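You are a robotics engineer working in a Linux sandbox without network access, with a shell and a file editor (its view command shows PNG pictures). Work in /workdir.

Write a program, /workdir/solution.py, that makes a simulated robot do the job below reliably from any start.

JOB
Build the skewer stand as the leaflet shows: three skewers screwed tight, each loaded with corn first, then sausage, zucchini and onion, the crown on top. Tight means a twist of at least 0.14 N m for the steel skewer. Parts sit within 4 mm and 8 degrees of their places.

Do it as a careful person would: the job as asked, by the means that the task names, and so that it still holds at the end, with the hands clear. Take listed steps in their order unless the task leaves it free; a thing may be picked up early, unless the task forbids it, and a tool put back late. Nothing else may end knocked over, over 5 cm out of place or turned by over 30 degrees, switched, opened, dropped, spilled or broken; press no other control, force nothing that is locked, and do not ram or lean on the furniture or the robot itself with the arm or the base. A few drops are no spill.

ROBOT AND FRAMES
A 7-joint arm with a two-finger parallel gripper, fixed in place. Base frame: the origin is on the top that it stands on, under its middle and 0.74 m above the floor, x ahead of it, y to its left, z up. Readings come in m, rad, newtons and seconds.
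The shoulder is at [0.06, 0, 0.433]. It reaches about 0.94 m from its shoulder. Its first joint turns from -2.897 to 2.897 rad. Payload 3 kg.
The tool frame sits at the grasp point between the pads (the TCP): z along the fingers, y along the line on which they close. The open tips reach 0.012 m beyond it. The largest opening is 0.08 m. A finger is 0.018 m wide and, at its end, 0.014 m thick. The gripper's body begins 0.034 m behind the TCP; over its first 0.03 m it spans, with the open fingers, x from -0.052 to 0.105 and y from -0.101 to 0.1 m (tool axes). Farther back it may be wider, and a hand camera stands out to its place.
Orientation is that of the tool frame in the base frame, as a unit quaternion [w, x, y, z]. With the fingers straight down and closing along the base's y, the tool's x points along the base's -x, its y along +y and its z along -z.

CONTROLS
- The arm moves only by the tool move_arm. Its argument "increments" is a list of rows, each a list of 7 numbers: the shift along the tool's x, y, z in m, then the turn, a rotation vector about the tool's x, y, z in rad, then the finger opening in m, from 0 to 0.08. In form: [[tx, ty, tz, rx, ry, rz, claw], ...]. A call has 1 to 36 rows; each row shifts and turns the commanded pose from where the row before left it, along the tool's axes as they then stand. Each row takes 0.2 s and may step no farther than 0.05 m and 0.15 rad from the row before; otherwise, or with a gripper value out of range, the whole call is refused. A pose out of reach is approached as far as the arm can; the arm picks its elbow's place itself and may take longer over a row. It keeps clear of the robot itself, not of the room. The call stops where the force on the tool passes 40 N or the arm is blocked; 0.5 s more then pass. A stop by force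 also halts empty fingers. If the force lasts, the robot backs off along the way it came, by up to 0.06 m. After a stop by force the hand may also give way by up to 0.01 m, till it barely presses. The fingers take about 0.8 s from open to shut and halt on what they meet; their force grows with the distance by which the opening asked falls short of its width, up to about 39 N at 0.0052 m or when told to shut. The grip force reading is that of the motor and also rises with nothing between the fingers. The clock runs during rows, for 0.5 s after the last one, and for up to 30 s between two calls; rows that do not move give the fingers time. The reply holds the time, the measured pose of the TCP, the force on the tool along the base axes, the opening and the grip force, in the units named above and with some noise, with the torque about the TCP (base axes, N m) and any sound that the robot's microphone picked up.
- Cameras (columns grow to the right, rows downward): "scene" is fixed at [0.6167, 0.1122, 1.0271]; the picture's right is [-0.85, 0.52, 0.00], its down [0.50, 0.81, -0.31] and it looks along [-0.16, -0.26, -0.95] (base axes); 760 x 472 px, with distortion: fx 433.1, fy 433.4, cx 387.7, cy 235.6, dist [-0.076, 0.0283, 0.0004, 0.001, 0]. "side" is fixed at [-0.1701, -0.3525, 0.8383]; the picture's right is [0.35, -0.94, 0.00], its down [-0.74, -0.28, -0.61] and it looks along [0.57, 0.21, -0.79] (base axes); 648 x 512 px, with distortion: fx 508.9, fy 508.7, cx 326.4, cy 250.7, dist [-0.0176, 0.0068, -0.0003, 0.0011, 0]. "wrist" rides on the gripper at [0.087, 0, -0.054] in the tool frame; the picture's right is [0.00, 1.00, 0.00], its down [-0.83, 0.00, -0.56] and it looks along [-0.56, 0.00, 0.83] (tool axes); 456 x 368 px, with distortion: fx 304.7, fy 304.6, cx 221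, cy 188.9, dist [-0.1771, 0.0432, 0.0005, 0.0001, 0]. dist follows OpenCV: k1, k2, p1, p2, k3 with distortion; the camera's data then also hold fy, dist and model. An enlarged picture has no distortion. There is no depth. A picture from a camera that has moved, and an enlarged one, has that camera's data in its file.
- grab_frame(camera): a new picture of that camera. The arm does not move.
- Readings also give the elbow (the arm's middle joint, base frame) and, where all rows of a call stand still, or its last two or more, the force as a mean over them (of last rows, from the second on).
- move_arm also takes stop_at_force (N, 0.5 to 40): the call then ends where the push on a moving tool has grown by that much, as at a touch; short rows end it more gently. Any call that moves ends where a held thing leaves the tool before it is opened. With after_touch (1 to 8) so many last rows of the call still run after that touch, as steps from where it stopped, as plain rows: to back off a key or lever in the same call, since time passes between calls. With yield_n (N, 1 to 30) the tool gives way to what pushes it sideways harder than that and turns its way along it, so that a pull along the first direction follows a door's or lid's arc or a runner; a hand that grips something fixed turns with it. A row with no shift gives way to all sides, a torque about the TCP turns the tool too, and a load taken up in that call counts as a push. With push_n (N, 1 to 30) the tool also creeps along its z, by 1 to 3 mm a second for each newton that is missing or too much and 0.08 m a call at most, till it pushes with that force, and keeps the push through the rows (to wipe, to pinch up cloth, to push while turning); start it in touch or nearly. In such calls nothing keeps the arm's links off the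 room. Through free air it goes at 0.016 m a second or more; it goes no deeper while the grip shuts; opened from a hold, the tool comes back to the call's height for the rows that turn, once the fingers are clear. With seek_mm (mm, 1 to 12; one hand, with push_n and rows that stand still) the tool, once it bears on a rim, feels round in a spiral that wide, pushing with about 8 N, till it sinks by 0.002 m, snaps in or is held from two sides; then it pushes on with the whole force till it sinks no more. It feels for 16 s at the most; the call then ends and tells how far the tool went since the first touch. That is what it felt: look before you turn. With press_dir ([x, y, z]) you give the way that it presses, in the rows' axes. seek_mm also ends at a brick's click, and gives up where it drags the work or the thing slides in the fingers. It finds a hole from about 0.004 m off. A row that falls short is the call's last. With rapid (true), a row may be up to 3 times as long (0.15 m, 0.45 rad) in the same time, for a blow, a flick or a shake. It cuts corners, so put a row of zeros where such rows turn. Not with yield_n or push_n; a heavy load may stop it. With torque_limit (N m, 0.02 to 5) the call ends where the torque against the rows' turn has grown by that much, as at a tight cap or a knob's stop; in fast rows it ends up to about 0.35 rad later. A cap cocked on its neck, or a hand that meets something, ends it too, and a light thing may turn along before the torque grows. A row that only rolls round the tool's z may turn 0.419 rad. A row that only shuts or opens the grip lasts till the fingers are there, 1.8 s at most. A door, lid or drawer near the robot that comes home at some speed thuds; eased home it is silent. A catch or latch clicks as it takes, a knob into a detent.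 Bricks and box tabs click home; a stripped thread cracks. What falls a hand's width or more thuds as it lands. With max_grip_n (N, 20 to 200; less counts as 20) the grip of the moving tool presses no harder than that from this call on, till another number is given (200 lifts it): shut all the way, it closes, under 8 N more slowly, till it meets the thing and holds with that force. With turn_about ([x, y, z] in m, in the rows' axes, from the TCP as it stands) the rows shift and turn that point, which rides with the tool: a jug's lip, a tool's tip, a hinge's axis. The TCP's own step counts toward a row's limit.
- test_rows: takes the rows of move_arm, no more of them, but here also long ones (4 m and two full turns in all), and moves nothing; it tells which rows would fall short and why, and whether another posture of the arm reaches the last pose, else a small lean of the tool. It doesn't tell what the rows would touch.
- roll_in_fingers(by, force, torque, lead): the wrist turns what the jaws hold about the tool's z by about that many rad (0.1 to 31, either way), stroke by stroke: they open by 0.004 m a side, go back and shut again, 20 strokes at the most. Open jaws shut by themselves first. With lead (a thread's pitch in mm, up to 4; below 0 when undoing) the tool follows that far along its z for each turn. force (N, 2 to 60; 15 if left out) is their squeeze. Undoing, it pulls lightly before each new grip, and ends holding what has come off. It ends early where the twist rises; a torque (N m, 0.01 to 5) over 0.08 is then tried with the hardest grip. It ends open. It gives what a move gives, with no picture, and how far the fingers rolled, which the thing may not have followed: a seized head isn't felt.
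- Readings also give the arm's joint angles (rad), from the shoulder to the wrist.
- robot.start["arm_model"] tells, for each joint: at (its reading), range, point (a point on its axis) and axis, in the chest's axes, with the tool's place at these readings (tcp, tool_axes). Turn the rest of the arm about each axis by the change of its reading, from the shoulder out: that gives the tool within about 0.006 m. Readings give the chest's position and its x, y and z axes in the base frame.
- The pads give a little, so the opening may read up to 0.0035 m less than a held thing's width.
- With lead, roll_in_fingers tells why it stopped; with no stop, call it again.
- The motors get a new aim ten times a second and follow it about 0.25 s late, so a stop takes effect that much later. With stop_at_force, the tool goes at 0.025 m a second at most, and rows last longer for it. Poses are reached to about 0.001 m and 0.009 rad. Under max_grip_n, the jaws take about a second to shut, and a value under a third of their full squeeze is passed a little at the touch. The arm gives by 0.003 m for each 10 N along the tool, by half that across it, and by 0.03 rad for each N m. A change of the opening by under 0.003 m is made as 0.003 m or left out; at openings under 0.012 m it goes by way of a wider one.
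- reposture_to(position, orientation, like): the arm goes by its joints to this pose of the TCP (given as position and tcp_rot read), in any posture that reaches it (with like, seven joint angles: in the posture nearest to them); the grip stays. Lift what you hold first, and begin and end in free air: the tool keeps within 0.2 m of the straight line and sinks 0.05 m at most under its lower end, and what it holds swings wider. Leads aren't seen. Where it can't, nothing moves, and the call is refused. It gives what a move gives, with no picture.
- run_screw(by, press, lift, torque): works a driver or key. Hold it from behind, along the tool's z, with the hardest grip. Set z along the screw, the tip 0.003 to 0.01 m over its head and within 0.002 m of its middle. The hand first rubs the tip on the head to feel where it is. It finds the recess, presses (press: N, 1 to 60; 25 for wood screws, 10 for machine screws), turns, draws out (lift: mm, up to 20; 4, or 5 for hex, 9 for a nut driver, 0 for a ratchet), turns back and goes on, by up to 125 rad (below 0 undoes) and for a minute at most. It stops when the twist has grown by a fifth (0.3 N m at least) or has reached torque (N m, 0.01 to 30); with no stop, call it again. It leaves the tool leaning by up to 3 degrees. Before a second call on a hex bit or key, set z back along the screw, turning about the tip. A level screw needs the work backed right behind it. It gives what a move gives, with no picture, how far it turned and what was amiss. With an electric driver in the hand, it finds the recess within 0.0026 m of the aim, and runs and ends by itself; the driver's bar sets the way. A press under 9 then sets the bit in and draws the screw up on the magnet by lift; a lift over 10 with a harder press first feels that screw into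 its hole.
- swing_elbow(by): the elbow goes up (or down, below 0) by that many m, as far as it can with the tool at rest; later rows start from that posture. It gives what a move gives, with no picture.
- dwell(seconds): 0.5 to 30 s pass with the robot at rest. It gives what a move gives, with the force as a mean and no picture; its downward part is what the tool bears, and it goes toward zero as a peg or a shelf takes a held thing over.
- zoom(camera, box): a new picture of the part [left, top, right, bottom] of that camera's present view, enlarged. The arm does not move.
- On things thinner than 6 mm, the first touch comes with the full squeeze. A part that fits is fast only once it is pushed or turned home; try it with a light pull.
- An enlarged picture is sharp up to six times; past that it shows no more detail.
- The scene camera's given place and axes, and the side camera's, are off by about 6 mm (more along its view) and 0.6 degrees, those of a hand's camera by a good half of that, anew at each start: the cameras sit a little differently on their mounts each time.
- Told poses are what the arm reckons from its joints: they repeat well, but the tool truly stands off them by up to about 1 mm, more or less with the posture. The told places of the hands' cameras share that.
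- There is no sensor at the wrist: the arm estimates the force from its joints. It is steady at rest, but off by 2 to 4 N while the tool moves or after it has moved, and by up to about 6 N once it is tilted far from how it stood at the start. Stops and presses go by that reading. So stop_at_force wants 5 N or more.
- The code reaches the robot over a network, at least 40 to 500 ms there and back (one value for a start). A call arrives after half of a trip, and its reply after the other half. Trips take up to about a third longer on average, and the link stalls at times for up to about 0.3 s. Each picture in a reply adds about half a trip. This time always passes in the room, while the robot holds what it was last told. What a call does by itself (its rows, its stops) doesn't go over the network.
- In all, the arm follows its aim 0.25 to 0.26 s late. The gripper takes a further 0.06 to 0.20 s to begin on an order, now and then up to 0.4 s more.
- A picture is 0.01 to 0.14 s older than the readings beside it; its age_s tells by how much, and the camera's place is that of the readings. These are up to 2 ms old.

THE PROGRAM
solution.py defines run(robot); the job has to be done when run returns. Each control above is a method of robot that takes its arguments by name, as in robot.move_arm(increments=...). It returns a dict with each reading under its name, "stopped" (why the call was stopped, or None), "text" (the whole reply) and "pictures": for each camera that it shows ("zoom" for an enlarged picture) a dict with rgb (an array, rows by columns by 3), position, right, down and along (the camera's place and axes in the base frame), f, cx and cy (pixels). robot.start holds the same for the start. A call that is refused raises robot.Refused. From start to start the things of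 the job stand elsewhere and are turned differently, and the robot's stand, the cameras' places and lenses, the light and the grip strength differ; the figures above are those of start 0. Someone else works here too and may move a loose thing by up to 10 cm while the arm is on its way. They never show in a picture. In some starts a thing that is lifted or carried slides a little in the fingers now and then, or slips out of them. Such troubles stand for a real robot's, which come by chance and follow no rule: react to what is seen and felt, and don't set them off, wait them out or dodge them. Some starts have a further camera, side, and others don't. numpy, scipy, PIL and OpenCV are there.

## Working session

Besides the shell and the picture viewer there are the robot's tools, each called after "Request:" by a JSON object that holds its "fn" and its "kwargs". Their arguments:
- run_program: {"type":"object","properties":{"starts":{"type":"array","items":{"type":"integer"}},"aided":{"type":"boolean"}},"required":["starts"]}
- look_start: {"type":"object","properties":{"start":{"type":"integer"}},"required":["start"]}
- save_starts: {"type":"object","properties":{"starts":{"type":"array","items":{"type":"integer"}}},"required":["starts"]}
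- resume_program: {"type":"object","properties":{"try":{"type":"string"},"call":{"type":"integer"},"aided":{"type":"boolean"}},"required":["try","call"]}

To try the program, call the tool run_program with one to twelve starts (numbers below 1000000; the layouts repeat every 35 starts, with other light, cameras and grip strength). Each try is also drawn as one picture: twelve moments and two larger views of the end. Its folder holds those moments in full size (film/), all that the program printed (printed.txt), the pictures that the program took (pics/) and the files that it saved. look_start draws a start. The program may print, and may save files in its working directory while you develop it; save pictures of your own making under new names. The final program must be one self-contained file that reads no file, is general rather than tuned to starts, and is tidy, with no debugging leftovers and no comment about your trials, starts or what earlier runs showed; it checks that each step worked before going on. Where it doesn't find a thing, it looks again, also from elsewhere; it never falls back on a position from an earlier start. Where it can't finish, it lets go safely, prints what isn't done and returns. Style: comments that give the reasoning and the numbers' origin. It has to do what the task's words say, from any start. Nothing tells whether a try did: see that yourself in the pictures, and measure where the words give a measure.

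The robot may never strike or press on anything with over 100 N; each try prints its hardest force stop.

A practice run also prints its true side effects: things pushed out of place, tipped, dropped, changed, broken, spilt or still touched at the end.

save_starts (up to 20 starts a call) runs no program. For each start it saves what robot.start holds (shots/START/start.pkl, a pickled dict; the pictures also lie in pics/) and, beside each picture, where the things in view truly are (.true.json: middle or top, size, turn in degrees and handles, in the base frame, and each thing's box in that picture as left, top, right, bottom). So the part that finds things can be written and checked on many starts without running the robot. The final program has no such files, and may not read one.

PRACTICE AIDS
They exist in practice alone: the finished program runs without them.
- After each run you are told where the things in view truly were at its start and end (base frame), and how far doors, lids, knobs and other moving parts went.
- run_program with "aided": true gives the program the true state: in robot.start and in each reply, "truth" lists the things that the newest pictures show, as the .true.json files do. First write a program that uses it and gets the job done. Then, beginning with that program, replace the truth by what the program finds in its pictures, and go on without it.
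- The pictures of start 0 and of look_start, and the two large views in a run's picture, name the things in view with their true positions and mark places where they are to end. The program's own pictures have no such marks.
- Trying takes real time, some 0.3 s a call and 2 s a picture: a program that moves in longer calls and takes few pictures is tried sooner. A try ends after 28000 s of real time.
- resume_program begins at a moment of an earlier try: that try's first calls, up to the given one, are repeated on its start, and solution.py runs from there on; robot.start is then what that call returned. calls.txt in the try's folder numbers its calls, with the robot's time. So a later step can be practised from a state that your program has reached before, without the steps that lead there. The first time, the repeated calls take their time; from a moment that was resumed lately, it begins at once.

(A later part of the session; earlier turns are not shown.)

```bash
cd /workdir; cat src/h_plan.py
```

```text
# ---------------------------------------------------------------------------- planning

SEATED, THREAD_START = 0.014, 0.017  # underside of a skewer that is screwed home, or only set on
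TIPS = SEATED + SKEWER_LENGTH
HOVER = 0.21  # with the TCP this high, the fingers pass 0.028 over the tips
NEAR = 0.045  # the last look is taken this far before a grip
ABOVE = 0.008  # a held part is lined up this far over what it goes on
RELEASE = 0.012  # the fingers open this much wider than a part to let it go
ENOUGH, LEAST = 0.012, 0.002  # a gap that covers all errors of the plan, and the least that is tried
REGRIP = 0.008  # what it costs, weighed as lost gap, to set a part down and take it anew
# Height of the TCP over a part's underside, and the width held there. The fingertips stay
# 0.004 over the table; a skewer's tip stays 0.015 short of the hand's body.
GRIPS = {"skewer": (0.136, 2 * ROD_RADIUS), "crown": (0.025, 2 * KNOB_RADIUS),
         **{kind: (0.016, 2 * food.radius) for kind, food in FOODS.items()}}
YAWS = np.array([pose(turn=angle * UP) for angle in np.radians(np.arange(0, 360, 7.5))])
NEEDED = {"skewer": 3, **{kind: 3 for kind in FOODS}, "crown": 1}
SURE = 0.6  # belief in a part: one close look at a real one gives about this, a false one far less
Plan = namedtuple("Plan", "gap path opening sweep", defaults=[0.0])  # the path runs from the goal back up


class Part:
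    """A part and its pose: in the base frame, or in tool axes while it is held."""

    def __init__(self, kind, frame, belief=1.0):
        self.kind, self.pose, self.belief = kind, frame, belief
        self.seen_from = np.inf  # the distance of the look that gave the pose

    @property
    def spot(self):
        return self.pose[:3, 3]


def backed(tools, directions, distance):
    result = np.array(tools)
    result[..., :3, 3] += directions * distance
    return result


def risen(tools, directions, height):
    return backed(tools, directions, (height - tools[..., 2, 3:]).clip(0) / directions[..., 2:])


def ways_out(tools, height=HOVER):
    """Paths from these poses up to a height: along the fingers, straight up, or outward."""
    along, up = -tools[:, :3, 2], np.broadcast_to(UP, (len(tools), 3))
    outward = unit(UP + unit((tools[:, :3, 3] - SHOULDER) * [1, 1, 0]))
    paths = []
    for first, then in ((along, along), (along, up), (up, up), (along, outward)):
        near = backed(tools, first, NEAR)
        top = risen(near, then, height)
        stops = [tools + (near - tools) * share for share in (0, 0.5, 1)]
        paths.append(np.stack(stops + [near + (top - near) * share for share in (0.25, 0.5, 0.75, 1)], 1))
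    return np.concatenate(paths)


def descents(tools, drop):
    """Upright paths of this length that end in these poses."""
    return np.stack([backed(tools, UP, rise) for rise in np.linspace(0, drop, 2 + int(drop / 0.03))], 1)


def turn_between(tools, other):
    return Rotation.from_matrix(tools[:, :3, :3] @ other[:3, :3].T).magnitude()


def best_first(found):
    return [plan for _, plan in sorted(found, key=lambda one: -one[0]) if plan.gap > LEAST]


class Layout:
    """What is known to be where, and the ways for the hand between it."""

    def __init__(self, room, pan=None):
        self.room, self.pan = room, pan
        self.loose = []
        self.stacks = [[], [], []]  # the kinds on each stud, from the bottom up
        self.bumps = []  # tool poses at which the arm met something that no plan foresaw

    def stud(self, index, height=0.0):
        """The stud opposite the handle is the first."""
        return self.pan @ pose(STUD_CIRCLE * level(np.pi + index * TURN / 3) + height * UP)

    def built(self, index):
        """The parts on a stud, and the height at which the next slice comes to rest."""
        parts, height = [], SEATED
        for kind in self.stacks[index]:
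            parts.append(Part(kind, self.stud(index, height)))
            height += FOODS[kind].height if kind in FOODS else FOOT_HEIGHT
        return parts, height

    def likely(self):
        """The loose parts that are sure, and as many doubtful ones as are still missing."""
        parts = []
        for kind, count in NEEDED.items():
            missing = count - sum(stack.count(kind) for stack in self.stacks)
            known = sorted((part for part in self.loose if part.kind == kind), key=lambda part: -part.belief)
            parts += [part for rank, part in enumerate(known) if part.belief >= SURE or rank < missing]
        return parts

    def points(self, without=None):
        """Points on everything but one loose part, or but what is on the stud of that number."""
        parts = [part for part in self.likely() if part is not without]
        parts += [part for index in range(3) if index != without for part in self.built(index)[0]]
        parts += [] if self.pan is None else [Part("pan", self.pan)]
        return np.vstack([np.zeros((0, 3))] + [place(part.pose, part_points(part.kind)) for part in parts])

    def gaps(self, paths, opening, held=None, without=None, joints=True):
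        """The least gap along each path; -1 where the table or, if asked, the joints forbid it."""
        hand, count = hand_boxes(opening), paths.shape[1]
        free = least_over_corners(self.room.headroom, paths[:, 0], hand) > 0.0015
        if joints:
            free &= Posture(paths.reshape(-1, 4, 4)).possible().reshape(-1, count).all(1)
        gaps = np.full(len(paths), -1.0)
        if free.any():
            boxes = hand + (part_boxes(held.kind, held.pose) if held else [])
            tools = paths[free].reshape(-1, 4, 4)
            gaps[free] = self.room.clearance(tools, boxes, self.points(without)).reshape(-1, count).min(1)
        return gaps

    def merits(self, paths, gaps):
        """How good paths are. A gap counts in full up to ENOUGH; all else is weighed as lost gap."""
        arm, ends = Posture(paths[:, 0]), paths[:, 0]
        merit = np.minimum(gaps, ENOUGH) + 0.1 * gaps
        merit -= 0.003 * ramp(abs(wrap(arm.twist - TWIST_MIDDLE)), TWIST_PLAY - 0.5, TWIST_PLAY)
        merit -= 0.006 * (ramp(arm.span, 0.69, arm.STRETCHED) + ramp(arm.span, 0.26, 0.22))
        # A folded arm, or a wrist that is nearly straight, makes the elbow swing far aside.
        merit -= 0.003 * ramp(arm.span, 0.34, 0.22) + 0.003 * ramp(arm.wrist_bend, 0.6, 0.0)
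        for bump in self.bumps:
            merit -= 0.01 * ramp(apart(ends[:, :3, 3], bump[:3, 3]), 0.1, 0.05) * ramp(turn_between(ends, bump), 0.8, 0)
        return merit

    def ranked(self, paths, opening, cost, like, **options):
        """The best plans for these paths, with their merits. Between equals, little turning from like wins."""
        gaps = self.gaps(paths, opening, **options)
        merit = self.merits(paths, gaps) - cost - 0.0003 * turn_between(paths[:, 0], like)
        return [(merit[k], Plan(gaps[k], paths[k], opening)) for k in np.argsort(-merit)[:6] if gaps[k] > -1]

    def plan_take(self, part, like, suits):
        """Ways to grip a part, best first; suits tells whether a held part can be put on so.

        The hand leans only as far as it must: for reach, or to clear a wall or the robot.
        A slice at the very end of the reach is taken a little high and short of its middle.
        """
        height, width = GRIPS[part.kind]
        opening, found = min(width + 0.018, 0.08), []
        # On the skewers the fingers must stand between the crown's arms.
        yaws = YAWS[::8] if part.kind == "crown" else YAWS
        for lean in (0, 0.15, 0.3, 0.45, 0.6, 0.75):
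            if any(merit > ENOUGH + 0.001 - 0.008 * lean for merit, _ in found):
                break
            spots = [(0, 0)] + ([(0, 0.004), (0.004, 0.004)] if part.kind in FOODS else [])
            for pitch, (short, high) in product({lean, -min(lean, 0.45)}, spots):
                rise = 0 if part.kind == "skewer" else max(high, 0.006 * np.sin(lean))
                grip = pose((short, 0, height + rise)) @ FINGERS_DOWN @ pose(turn=(0, pitch, 0))
                cost = 0.008 * lean + 0.5 * (short + high) + REGRIP * (not suits(Part(part.kind, inverse(grip))))
                found += self.ranked(ways_out(part.pose @ yaws @ grip), opening, cost, like, without=part)
        return best_first(found)

    def adapted(self, plan, planned, part):
        """A plan to take a part, moved to the part's newest pose; None if it is no longer good there."""
        middle = GRIPS[part.kind][0] * UP
        turn = rotation_vector(part.pose @ inverse(planned))
        if part.kind != "crown":
            turn = np.cross(planned[:3, 2], part.pose[:3, 2])
        change = pose(place(part.pose, middle), turn) @ pose(-place(planned, middle))
        path = change @ plan.path
        gap = self.gaps(path[None], plan.opening, without=part)[0]
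        good = gap > max(LEAST, min(plan.gap, ENOUGH) - 0.004) and np.linalg.norm(turn) < 0.1
        return plan._replace(gap=gap, path=path) if good and apart(part.spot, planned[:3, 3]) < 0.02 else None

    def plan_put(self, held, goal, entry, like, **options):
        """Ways to lower a held part straight down to a goal, from just over the height entry."""
        tools = goal @ (THIRDS if held.kind == "crown" else YAWS) @ inverse(held.pose)
        paths = descents(tools, entry + ABOVE - goal[2, 3])
        # With the camera over the stand, the stacks would hide the pan's outline.
        inward = unit((self.pan - goal)[:3, 3] * [1, 1, 0]) * (held.kind != "crown")
        cost = 0.002 * (tools[:, :3, 0] @ inward).clip(0)
        return best_first(self.ranked(paths, GRIPS[held.kind][1] + RELEASE, cost, like, **options))

    def plan_load(self, held, index, like):
        """Ways to thread a slice on a skewer, till the tip is 0.01 short of the hand's body, or the crown on all."""
        if held.kind == "crown":
            return self.plan_put(held, self.pan @ pose(self.built(0)[1] * UP, np.pi * UP), TIPS, like)
        depth = 0.024 + inverse(held.pose)[2, 3]
        return self.plan_put(held, self.stud(index, TIPS - depth), TIPS, like, without=index)

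    def plan_turn(self, index, grip, drop, opening, sweeps):
        """Ways to come down by drop to a grip (in a stud's axes) and turn clockwise about the stud.

        Of the sweeps given (as steps of YAWS), a longer one wins if there is room for it.
        """
        paths = descents(self.stud(index) @ YAWS[::-1] @ grip, drop)
        gaps = self.gaps(paths, opening, without=index)
        ease = self.merits(paths, gaps)
        found = []
        for sweep in sweeps:
            least_gap, least_ease = (np.min([np.roll(values, -k) for k in range(sweep + 1)], 0)
                                     for values in (gaps, ease))
            first, angle = least_ease.argmax(), sweep * TURN / len(YAWS)
            found.append((least_ease[first] + 0.003 * np.log(angle), Plan(least_gap[first], paths[first], opening, angle)))
        return found

    def plan_strokes(self, index, held=None):
        """Ways to spin a skewer down by its rod, best first: one that is held, or that is on its stud."""
        height = GRIPS["skewer"][0]
        grips = [inverse(held.pose)] if held else [
            pose(height * UP) @ FINGERS_DOWN @ pose(turn=(0, pitch, 0)) for pitch in (0, 0.3, 0.45, 0.6)]
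        drop = STUD_TOP + ABOVE - THREAD_START if held else HOVER - height - THREAD_START
        return best_first([one for grip in grips for one in self.plan_turn(
            index, pose(THREAD_START * UP) @ grip, drop, 0.02, range(8, 37, 4))])

    def plan_tighten(self, index):
        """Ways to grip a skewer's foot and turn it by up to 15 degrees, best first.

        The hand leans by 32 degrees, so that the rod passes in front of its body, and by 7
        degrees to either side, so that it passes beside the camera's stalk.
        """
        found = []
        for side in (-1, 1):
            turn = Rotation.align_vectors([UP, (1, 0, 0)], [unit(np.array([0.62, 0.14 * side, -1])), (1, 0, 0)],
                                          weights=[np.inf, 1])[0].as_matrix()
            grip = pose(0.025 * UP, turn) @ pose((-0.003, 0, -0.009))
            found += self.plan_turn(index, grip, HOVER - 0.025, 0.04, [2])
        return best_first(found)

    def route(self, start, goal, opening, held=None):
        """Poses from one place over the table to another: the lowest arc with room to spare."""
        a, b = polar(start), polar(goal)
        hang = max(0.012, GRIPS[held.kind][0]) if held else 0.012
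        ends = self.gaps(np.array([[start], [goal]]), opening, held, joints=False)
        best_gap, best = -np.inf, None
        for height, (inner, outer), upright in product(
                (TIPS + hang + 0.025, 0.29, 0.35, 0.43), ((0, 1), (0.36, 0.6), (0.38, 0.42)), (1, 0)):
            vias = [from_polar([angle, np.clip(radius, inner, outer), max(z, height), twist, *np.multiply(lean, upright)])
                    for angle, radius, z, twist, *lean in (a, b)]
            legs = arc(start, vias[0]), arc(*vias) + arc(vias[1], goal)
            # Wherever the hand is, it must get away: the first leg need only get no nearer to anything.
            first, rest = (self.gaps(np.array(leg)[:, None], opening, held, joints=leg is legs[1]).min() for leg in legs)
            gap, path = min(rest, first + max(0, 2 * LEAST - ends[0])), legs[0] + legs[1]
            if gap > best_gap + 0.001:
                best_gap, best = gap, path
            if gap >= max(min(0.025, *(ends - 0.001)), 2 * LEAST):
                break
        return Plan(best_gap, best, opening)

    def vantage(self, point, used):
        """A pose from which the camera sees a place well, away from the eyes used before."""
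        tools = np.array([
            hand_pose(SHOULDER * [1, 1, 0] + radius * level(bearing(point) + aside) + height * UP, twist, pitch)
            for aside, radius, height, twist, pitch in product(
                (-0.3, 0, 0.3), (0.33, 0.42, 0.51, 0.6), (0.24, 0.31), TURN / 4 * np.arange(-1, 3), (0, 0.3, 0.55))])
        # The camera's place and axis in the tool frame, from the robot's description.
        eyes, axes = tools[:, :3] @ (0.087, 0, -0.054, 1), tools[:, :3, :3] @ (-0.56, 0, 0.83)
        sight = unit(point - eyes)
        cost = np.linalg.norm(point - eyes, axis=1) + 0.8 * (1 - dot(sight, axes)[:, 0]) + 0.6 * (1 + sight[:, 2])
        cost += sum(0.2 * ramp(np.linalg.norm(eyes - eye, axis=1), 0.15, 0.0) for eye in used)
        gaps = self.gaps(tools[:, None], 0.08)
        return next((tools[k] for k in np.argsort(cost) if gaps[k] > 0.025 and self.room.in_line(eyes[k], point)), None)

    def free_places(self, near):
        """Level places on the table or the board with room for a part and the fingers, nearest first."""
        places = plan_grid(SHOULDER, 0.6, 0.03, 0.0).reshape(-1, 3)
        places = places[ramp(apart(places, SHOULDER), 0.36, 0.56) % 1 > 0]
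        places = places[[self.room.on_table(one, 0.1) for one in places]]
        on_board = self.room.board.distance(places) < 0
        beyond = abs(place(inverse(self.room.board.pose), places))[:, :2] - self.room.board.half[:2]
        places[on_board, 2] = BOARD_HEIGHT
        room = np.minimum(cKDTree(self.points()[:, :2]).query(places[:, :2])[0], self.room.distance(places) - 0.06)
        room = np.minimum(room, abs(beyond.max(1)) + 0.01) * (apart(places, self.pan[:3, 3]) > PAN_RADIUS)
        return places[np.argsort(0.05 * apart(places, near) - np.minimum(room, 0.08))]
```

```bash
cd /workdir; cat src/i_scout.py
```

```text
# ---------------------------------------------------------------------------- finding things


# How far the hand camera may sit from its told place, by the robot's description.
SEAT_DOUBT = np.array([0.003, 0.003, 0.007, 0.006, 0.006, 0.006])


class Setback(Exception):
    """A step went wrong in a way that another try may mend."""


def top_of(kind):
    """Height of the face by which a part is known."""
    return FOODS[kind].height if kind in FOODS else {"skewer": FOOT_HEIGHT, "crown": KNOB_TOP}[kind]


class Scout:
    """Finds the room, the pan and the parts, and keeps track of them."""

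    def __init__(self, robot):
        self.robot, self.arm, self.camera = robot, Arm(robot), Camera(robot.start)
        self.layout, self.held = None, None

    def look(self):
        picture = self.robot.grab_frame(camera="wrist")["pictures"]["wrist"]
        return View(picture, self.camera, self.arm.reading["opening"])

    def move(self, poses, **options):
        if not self.arm.follow(list(poses), **options):
            if self.layout:
                self.layout.bumps.append(self.arm.tool)
            raise Setback(self.arm.reading["stopped"])

    def travel(self, goal):
        route = self.layout.route(self.arm.tool, goal, self.arm.reading["opening"], self.held)
        if route.gap < LEAST:
            raise Setback("there is no clear way")
        self.move(route.path, rest=2)

    def raise_elbow(self):
        """Near the robot the elbow may swing aside and stay there, where the plans do not reckon with it."""
        if abs(self.arm.reading["joint angles"][2]) > 1.0:
            angle, _, _, twist, _, _ = polar(self.arm.tool)
            self.travel(from_polar([angle, 0.4, 0.36, twist, 0, 0]))
            self.arm.swing_to(from_polar([angle, 0.4, 0.36, np.clip(twist, -0.5, 1.0), 0, 0]))

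    def survey(self):
        """Look all round from high up, where nothing stands, then closer where needed."""
        angle, _, _, twist, _, _ = polar(self.arm.tool)
        self.move(arc(self.arm.tool, from_polar([angle, 0.36, 0.42, twist, 0, 0])))
        views = []
        for angle in np.linspace(1, -1, 7) * np.copysign(TURN / 4, angle):
            self.arm.swing_to(hand_pose(SHOULDER * [1, 1, 0] + 0.35 * level(angle) + 0.48 * UP, 0, 0.33))
            views.append(self.look())
        self.camera.wood = wood_colour(views)
        self.layout = Layout(find_room(views))
        self.find_pan(views)
        around = self.circle_pan(HOVER)
        self.fit_pan(around, SEAT_DOUBT)
        views += around
        self.layout.room = find_room(views)
        for view in views:
            self.notice(view)
        self.search(NEEDED)
        self.fit_pan(around + self.circle_pan(0.1), SEAT_DOUBT)
        self.camera.doubt = 0.002

    def places_to_search(self, first):
        """Each look covers about 0.4 by 0.5 m, so these overlap. A second round looks from elsewhere."""
        grid = place(self.layout.room.corner, list(product((0.15, 0.4, 0.65), (0.15, 0.45, 0.72), [0.0])))
        grid = grid[self.layout.room.distance(grid) > 0]
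        return [*first, *sorted(grid, key=lambda point: apart(point, first[0] if first else self.layout.room.corner[:3, 3]))] * 2

    def looks_round(self, first=()):
        eyes = []
        for point in self.places_to_search(first):
            tool = self.layout.vantage(point, eyes)
            if tool is not None and self.layout.route(self.arm.tool, tool, 0.08, self.held).gap > LEAST:
                self.travel(tool)
                view = self.look()
                eyes.append(view.eye)
                yield view

    def find_pan(self, views):
        room = self.layout.room
        for batch in chain([views], ([view] for view in self.looks_round())):
            found = [one for view in batch for one in spot(view, "pan", *view.footprint(), least=0.4)
                     if room.on_table(one.pose[:3, 3], 0.05) and room.in_line(view.eye, one.pose[:3, 3])]
            if found:
                self.layout.pan = max(found, key=lambda one: one.score).pose
                return
        raise Setback("the pan is nowhere to be seen")

    def circle_pan(self, height, count=4):
        """Views of the pan from up to four sides; the arm cannot hold the hand upright nearer than 0.33."""
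        middle = self.layout.pan[:3, 3]
        middle = middle + max(0, 0.33 - apart(middle, SHOULDER)) * level(bearing(middle))
        twists = sorted((-1.0, 0.3, 1.6, 2.9), key=lambda twist: abs(twist - polar(self.arm.tool)[3]))[:count]
        views = []
        for twist in sorted(twists, reverse=bool(polar(self.arm.tool)[3] > np.mean(twists))):
            top = max(height, HOVER)
            path = descents(hand_pose(middle + height * UP, twist)[None], top - height)
            if self.layout.gaps(path, 0.08, self.held)[0] > ENOUGH:
                self.travel(path[0, -1])
                self.move(path[0, :1], rest=2)
                views.append(self.hide_known(self.look()))
                self.move(path[0, -1:])
        return views

    def fit_pan(self, views, seat_doubt=np.zeros(6)):
        """Measure the pan in several views. The camera's true seat is the one with which they agree."""
        if not views:
            raise Setback("the hand cannot get over the pan")
        pan = self.layout.pan
        for doubt, reach, share in ((0.004, 0.015, 1), (0.0013, 0.003, 0.6)):
            pan, support, _ = fit(pan_shape, pan, views, (doubt, doubt, 0, 0, 0, 10 * doubt), reach, share * seat_doubt)
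        if support < 0.65:
            raise Setback("the pan is not where it was")
        self.layout.pan = pan

    def follow_pan(self):
        """The pan is loose: measure it anew after work on it, and search for it if it has gone."""
        height = HOVER + (GRIPS[self.held.kind][0] if self.held else 0)
        views = self.circle_pan(height, 2)
        try:
            self.fit_pan(views)
        except Setback:
            self.find_pan([self.look()])
            self.fit_pan(self.circle_pan(height))

    def hide_known(self, view):
        """Leave what stands on the pan and what the hand holds out of a view."""
        parts = [part for index in range(3) for part in self.layout.built(index)[0]]
        for part in parts + ([Part(self.held.kind, view.tool @ self.held.pose)] if self.held else []):
            hide_part(view, part.kind, part.pose)
        return view

    def plain_sight(self, view, part):
        """Whether a view must show a part, if that is where it is thought to be."""
        top = place(part.pose, top_of(part.kind) * UP)
        return (view.tones(circle(0.028, 0, 12, top)).seen.all() and unit(view.eye - top)[2] > 0.7
                and self.layout.room.in_line(view.eye, top))

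    def notice(self, view):
        """Bring the list of loose parts up to date with a view; a near one counts more than a far one."""
        layout = self.layout
        self.hide_known(view)
        # The corn's pale core looks like a zucchini, so corn goes first where two kinds are seen in one place.
        found = sorted(((one.score + 0.3 * (kind == "corn"), kind, one) for kind in NEEDED
                        for one in spot(view, kind, *view.footprint())), key=lambda entry: -entry[0])
        confirmed = []
        for _, kind, one in found:
            top = place(one.pose, top_of(kind) * UP)
            if (not layout.room.on_table(top, 0.01) or not layout.room.in_line(view.eye, top)
                    or apart(top, layout.pan[:3, 3]) < PAN_RADIUS
                    or any(apart(top, other.spot) < 0.02 for other in confirmed)
                    or kind == "skewer" and any(apart(top, crown.spot) < STUD_CIRCLE + 0.008  # its rings look like feet
                                                for crown in self.sure_of("crown"))):
                continue
            part = next((old for old in layout.loose if old.kind == kind and apart(old.spot, top) < 0.02), None)
            if part is None:
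                part = Part(kind, one.pose, 0.0)
                layout.loose.append(part)
            distance = np.linalg.norm(view.eye - top)
            if distance < part.seen_from or (distance < 0.4 and apart(part.spot, top) > 0.008):
                part.pose, part.seen_from = layout.room.rests(kind, one.pose)[0], distance
            part.belief = min(1.0, part.belief + 1.5 * (one.score - 0.3) * ramp(distance, 1.1, 0.4))
            confirmed.append(part)
        for part in layout.loose:
            if part not in confirmed and self.plain_sight(view, part):
                part.belief -= 0.6 * ramp(np.linalg.norm(view.eye - part.spot), 0.7, 0.35)
        layout.loose = [part for part in layout.loose if part.belief > 0]

    def sure_of(self, kind):
        return [part for part in self.layout.loose if part.kind == kind and part.belief >= SURE]

    def search(self, wanted, first=()):
        """Look round till so many loose parts of each kind are known; returns whether they are."""
        def complete():
            return all(len(self.sure_of(kind)) >= count for kind, count in wanted.items())

        for view in [] if complete() else self.looks_round(first):
            self.notice(view)
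            if complete():
                break
        return complete()

    def locate(self, part, views):
        """Measure a part's pose exactly; returns whether the last view bears it out."""
        lean, yaw = 0.08 * (part.kind in FOODS), 0.05 * (part.kind == "crown")
        rise = 0.0015 * (part.kind != "skewer")  # a skewer is seen from too high up to tell its height
        top = pose(place(part.pose, top_of(part.kind) * UP), part.pose[:3, :3])
        guesses = self.layout.room.rests(part.kind, top) + [part.pose]
        found = max((fit(SHAPES[part.kind], guess, views, (0.003, 0.003, 1.5 * rise, lean, lean, yaw), 0.01)
                     for guess in guesses), key=lambda one: one.support)
        if tilt(found.pose) < 0.07:
            flat = pose(found.pose[:3, 3], heading(found.pose[:3, 0]) * UP)
            found = fit(SHAPES[part.kind], flat, views, (0.001, 0.001, rise, 0, 0, yaw / 4), 0.002)
        last = fit(SHAPES[part.kind], found.pose, views[-1:], np.zeros(6), 0.0)
        if last.support < 0.45 or last.count < 24:
            return False
        part.pose, part.seen_from = found.pose, 0.0
        return True

    def locate_pan(self, view):
        """Measure the pan anew in a view taken from where the hand is about to work."""
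        found = fit(pan_shape, self.layout.pan, [self.hide_known(view)], (0.001, 0.001, 0, 0, 0, 0.005), 0.003)
        if found.count >= 40 and found.support < 0.5:
            raise Setback("the pan is not where it was")
        if found.count >= 40:
            self.layout.pan = found.pose
```

```bash
cd /workdir; cat src/j_hand.py src/k_job.py
```

```text
# ---------------------------------------------------------------------------- handling parts

# Where a part catches on a rim, it is tried again this far aside (tool axes), on two rings
# round the aim. The camera is least sure along x, so that comes first.
PECKS = [np.zeros(3), *circle(0.0011, 0, 6)[[0, 3, 1, 4, 2, 5]], *circle(0.0022, 0, 10)[[0, 5, 1, 6, 9, 4, 2, 7, 8, 3]]]


def squared(frame, height):
    """A part's pose in tool axes once the flat pads have closed on it at this height."""
    axis = unit(frame[:3, 2] * [1, 0, 1])
    turn = pose(turn=np.cross(frame[:3, 2], axis)) @ frame
    return pose(place(frame, height * UP) * [1, 0, 1] - height * axis, turn[:3, :3])


class Handler(Scout):
    """Takes parts, watches them in the fingers, and lets them go."""

    def __init__(self, robot):
        super().__init__(robot)
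        self.way_out = []  # poses from the present work up to where the hand may travel
        self.in_sight = None  # the held part's pose as the camera measured it last

    def withdraw(self):
        """Go up by the way that was planned, from its nearest pose on."""
        way, self.way_out = list(self.way_out), []
        if way:
            nearest = np.argmin([np.linalg.norm(tool[:3, 3] - self.arm.tool[:3, 3]) for tool in way])
            self.move(way[min(nearest + 1, len(way) - 1):])

    def first_in_reach(self, plans, what):
        for plan in plans[:4]:
            route = self.layout.route(self.arm.tool, plan.path[-1], self.arm.reading["opening"], self.held)
            if route.gap > LEAST and self.arm.reaches(route.path + list(plan.path[::-1])):
                return plan
        raise Setback(f"there is no way to {what}")

    def close_in(self, part, suits):
        """Bring the open fingers to just before a part, looking on the way. Returns the plan."""
        for _ in range(3):
            plan = self.first_in_reach(self.layout.plan_take(part, self.arm.tool, suits), f"grip the {part.kind}")
            planned = part.pose
            self.arm.opening = 0.08
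            self.travel(plan.path[-1])
            views = [self.look()]
            self.notice(views[0])
            if part not in self.layout.loose or part.belief < SURE:
                raise Setback(f"the {part.kind} is not where it was")
            self.locate(part, views)
            plan = self.layout.adapted(plan, planned, part)
            if plan is None:
                continue
            planned, self.way_out, self.arm.opening = part.pose, plan.path, plan.opening
            self.move(plan.path[:1:-1], rest=2)
            views.append(self.look())
            if not self.locate(part, views):
                part.belief /= 2
                raise Setback(f"the {part.kind} is not where it was")
            plan = self.layout.adapted(plan, planned, part)
            if plan is not None:
                self.way_out = plan.path
                return plan
            self.withdraw()
        raise Setback(f"the {part.kind} cannot be approached")

    def take(self, part, suits):
        plan = self.close_in(part, suits)
        height, width = GRIPS[part.kind]
        self.move(plan.path[1::-1], stop_at_force=TOUCH)
        self.arm.grip(0.0, max_grip_n=20 if part.kind in FOODS else 200)  # food gets the gentlest grip
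        self.held = Part(part.kind, squared(inverse(self.arm.tool) @ part.pose, height))
        self.in_sight = self.measure_held(self.look(), self.held.pose, 0.002).pose
        if not self.gripping():
            self.let_go()
            raise Setback(f"the fingers missed the {part.kind}")
        self.layout.loose.remove(part)
        self.withdraw()

    def gripping(self):
        """Whether the opening fits the held part; the pads give by up to 0.0035."""
        return -0.004 < self.arm.reading["opening"] - GRIPS[self.held.kind][1] < 0.003

    def measure_held(self, view, guess, reach):
        doubt = np.array([0.5, 0.5, 0.5, 12, 12, 12 * (self.held.kind == "crown")]) * reach
        if self.held.kind == "skewer":
            doubt[2:5] = 0
        found = fit(SHAPES[self.held.kind], view.tool @ guess, [view], doubt, reach)
        return found._replace(pose=inverse(view.tool) @ found.pose)

    def check_grip(self, view):
        """Compare the held part with how it looked when it was gripped, and follow it if it has slid."""
        if not self.gripping():
            raise Setback(f"the {self.held.kind} has slipped")
        now = max((self.measure_held(view, self.in_sight, reach) for reach in (0.002, 0.008)), key=lambda one: one.support)
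        outline = circle(0.015, top_of(self.held.kind), 8)
        before, after = (view.pixels(place(view.tool @ frame, outline)) for frame in (self.in_sight, now.pose))
        slide = np.linalg.norm(after - before, axis=1).mean() * np.linalg.norm(place(view.tool, now.pose[:3, 3]) - view.eye) / view.focal[0]
        if now.support < 0.4 or slide > 0.002:
            raise Setback(f"the {self.held.kind} has slid in the fingers")
        if slide > 0.0007:
            self.held.pose = squared(now.pose @ inverse(self.in_sight) @ self.held.pose, GRIPS[self.held.kind][0])
            self.in_sight = now.pose

    def let_go(self):
        self.arm.grip(min(GRIPS[self.held.kind][1] + RELEASE, 0.08))
        self.held = None

    def set_down(self):
        """Stand the held part on a free, level place, to take it anew."""
        held = self.held
        for spot_ in self.layout.free_places(self.arm.tool[:3, 3])[:12]:
            yaws = YAWS[:16:4] if held.kind == "crown" else YAWS[:1]
            plans = [plan for yaw in yaws for plan in self.layout.plan_put(held, pose(spot_) @ yaw, HOVER - GRIPS[held.kind][0], self.arm.tool)]
            plans = [plan for plan in plans if plan.gap > ENOUGH]
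            if plans:
                break
        plan = self.first_in_reach(plans, f"set the {held.kind} down")
        self.travel(plan.path[-1])
        self.way_out = plan.path
        self.move([shifted(plan.path[0], 0.025 * UP)])
        self.arm.sink(0.033)
        part = Part(held.kind, self.layout.room.rests(held.kind, self.arm.tool @ held.pose)[0])
        self.let_go()
        self.layout.loose.append(part)
        self.withdraw()

    def lower_onto(self, plan, deep_enough):
        """Line the held part up by eye and lower it along a plan, till its underside is deep enough."""
        on_pan = inverse(self.layout.pan) @ plan.path[0] @ self.held.pose
        drop = plan.path[-1, 2, 3] - plan.path[0, 2, 3]
        self.travel(plan.path[-1])
        self.way_out = descents(plan.path[:1], max(drop, HOVER - plan.path[0, 2, 3]))[0]
        for aside in PECKS:
            view = self.look()
            self.check_grip(view)
            self.locate_pan(view)
            goal = self.layout.pan @ on_pan @ inverse(self.held.pose)
            goal = shifted(goal, goal[:3, :3] @ aside * [1, 1, 0])
            self.arm.steer(self.held.pose[:3, 3], place(goal, self.held.pose[:3, 3]), 4)
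            self.arm.sink(self.arm.tool[2, 3] - goal[2, 3], gently=2.5 * ABOVE)
            if self.gripping() and (self.arm.tool @ self.held.pose)[2, 3] < deep_enough:
                return
            self.move([shifted(goal, (drop + 0.003) * UP), shifted(goal, drop * UP)], rest=1)
        raise Setback(f"the {self.held.kind} does not go on")

    def recover(self):
        """After a setback: get the hand up, and empty."""
        if self.held and not self.gripping():
            kind, below = self.held.kind, self.arm.tool[:3, 3] * [1, 1, 0]
            known = len(self.sure_of(kind))
            self.let_go()
            self.withdraw()
            self.arm.opening = 0.08
            self.search({kind: known + 1}, [below])
        self.withdraw()
        if self.camera.doubt < 0.005:
            self.raise_elbow()
            self.follow_pan()
        if self.held:
            self.set_down()


# ---------------------------------------------------------------------------- the job

TRIES = 8  # for each part
LEAD = 0.001  # the thread's pitch
SPIN = 23.0  # a skewer is seated after three turns; its rod then slips in the fingers, at about 0.1 N m
# Past that the twist grows by 0.0135 N m a degree: this turn brings it to about 0.25 N m, well
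# over the 0.14 that are asked for, and under the 0.33 at which the foot slips in the fingers.
LAST_TURN = np.radians(11)


class Builder(Handler):
    def __init__(self, robot):
        super().__init__(robot)
        self.done = []

    def persist(self, step, *arguments):
        """Do a step, trying again after each setback."""
        for attempt in range(TRIES):
            try:
                if attempt:
                    self.recover()
                return step(*arguments)
            except (Setback, self.robot.Refused) as why:
                reason = why
                print(f"Trying again: {why}")
        raise Setback(reason)

    def fetch(self, kind, suits):
        """Take the part of this kind that is surest and, of equals, nearest to the robot."""
        self.raise_elbow()
        if not self.search({kind: 1}):
            raise Setback(f"no {kind} is to be seen")
        self.take(min(self.sure_of(kind), key=lambda part: apart(part.spot, SHOULDER) - part.belief), suits)

    def stud_order(self):
        """The order in which the hand has most room to reach each foot between the skewers before."""
        def least_gap(order):
            trial, gaps = Layout(self.layout.room, self.layout.pan), []
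            for index in order:
                gaps.append(max([-1] + [plan.gap for plan in trial.plan_tighten(index)]))
                trial.stacks[index].append("skewer")
            return min(gaps)
        return max(permutations(range(3)), key=least_gap)

    def turning(self, index, start, angle, step=0.13, lead=0.0):
        """Poses that turn the hand clockwise about a stud, sinking by lead for each turn."""
        stud = self.layout.stud(index)
        return [stud @ pose(-lead * part / TURN * UP, -part * UP) @ inverse(stud) @ start
                for part in np.linspace(0, angle, 2 + int(abs(angle) / step))[1:]]

    def set_on(self, index):
        """Set a skewer on its stud. Returns the plan for turning it, with the fingers still on its rod."""
        self.fetch("skewer", lambda held: self.layout.plan_strokes(index, held))
        plan = self.first_in_reach(self.layout.plan_strokes(index, self.held), "screw the skewer on")
        down = plan._replace(path=np.array([shifted(plan.path[0], -0.004 * UP), plan.path[-1]]))
        self.lower_onto(down, (THREAD_START + STUD_TOP) / 2)
        self.held = None
        self.layout.stacks[index].append("skewer")
        return plan

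    def reach_rod(self, index):
        """Put the open fingers round the rod of a skewer that is on its stud. Returns the plan for turning it."""
        plan = self.first_in_reach(self.layout.plan_strokes(index), "grip the skewer's rod")
        self.arm.opening = plan.opening
        self.travel(plan.path[-1])
        self.way_out = plan.path
        self.move(plan.path[::-1], stop_at_force=TOUCH)
        return plan

    def screw_on(self, index):
        plan = self.reach_rod(index) if self.layout.stacks[index] else self.set_on(index)
        start = self.arm.tool
        self.way_out = descents(start[None], HOVER - start[2, 3])[0]
        # Each stroke returns the way it went, so the fingers find the rod where they left
        # it. Only an upright hand turns quickly without straying.
        step = 0.3 if tilt(start) > np.pi - 0.05 else 0.14
        there = [start, *self.turning(index, start, plan.sweep, step, LEAD)]
        there, back = there + there[-1:] * 2, there[::-1] + there[:1] * 2
        rows = self.arm.rows(there + back, start, [0.0] * len(there) + [plan.opening] * len(back))
        self.arm.opening = plan.opening
        for _ in range(int(np.ceil(SPIN / plan.sweep))):
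            if not self.arm.send(rows, rapid=True):
                raise Setback(self.arm.reading["stopped"])
        self.withdraw()

    def twist(self):
        """The mean of several readings of the torque about the upright, which is noisy."""
        return np.mean([self.robot.dwell(seconds=0.5)["wrist_torque"][2] for _ in range(3)])

    def tighten(self, index):
        self.raise_elbow()
        self.follow_pan()
        plan = self.first_in_reach(self.layout.plan_tighten(index), "grip the skewer's foot")
        self.arm.opening = plan.opening
        self.travel(plan.path[-1])
        self.way_out = plan.path
        self.move(plan.path[::-1], stop_at_force=8)
        self.arm.grip(0.0, max_grip_n=200)
        poses = self.turning(index, self.arm.tool, plan.sweep)
        turn = self.turning(index, self.arm.tool, LAST_TURN, 0.03)
        self.felt = not self.arm.follow(turn, torque_limit=0.14)
        self.felt = self.felt and np.degrees(LAST_TURN - turn_between(turn[-1][None], self.arm.tool)[0]).round(1)
        self.move(turn[-1:])
        held = self.twist()
        self.arm.grip(plan.opening)
        self.move(poses[-1:])
        self.twisted = held - self.twist()
        self.way_out = descents(poses[-1][None], HOVER - poses[-1][2, 3])[0]
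        self.withdraw()

    def load(self, kind, index):
        self.fetch(kind, lambda held: self.layout.plan_load(held, index, self.arm.tool))
        plan = self.first_in_reach(self.layout.plan_load(self.held, index, self.arm.tool), f"put the {kind} on")
        self.lower_onto(plan, TIPS - 0.008)
        self.let_go()
        if kind in FOODS:
            self.layout.stacks[index].append(kind)
        self.withdraw()

    def build(self):
        self.persist(self.survey)
        order = self.stud_order()
        for index in order:
            self.persist(self.screw_on, index)
            self.persist(self.tighten, index)
        for kind, index in product(FOODS, order):
            self.persist(self.load, kind, index)
        self.persist(self.load, "crown", None)


def run(robot):
    builder = Builder(robot)
    try:
        builder.build()
    except Setback as why:
        print(f"Stopped: {why}")
```

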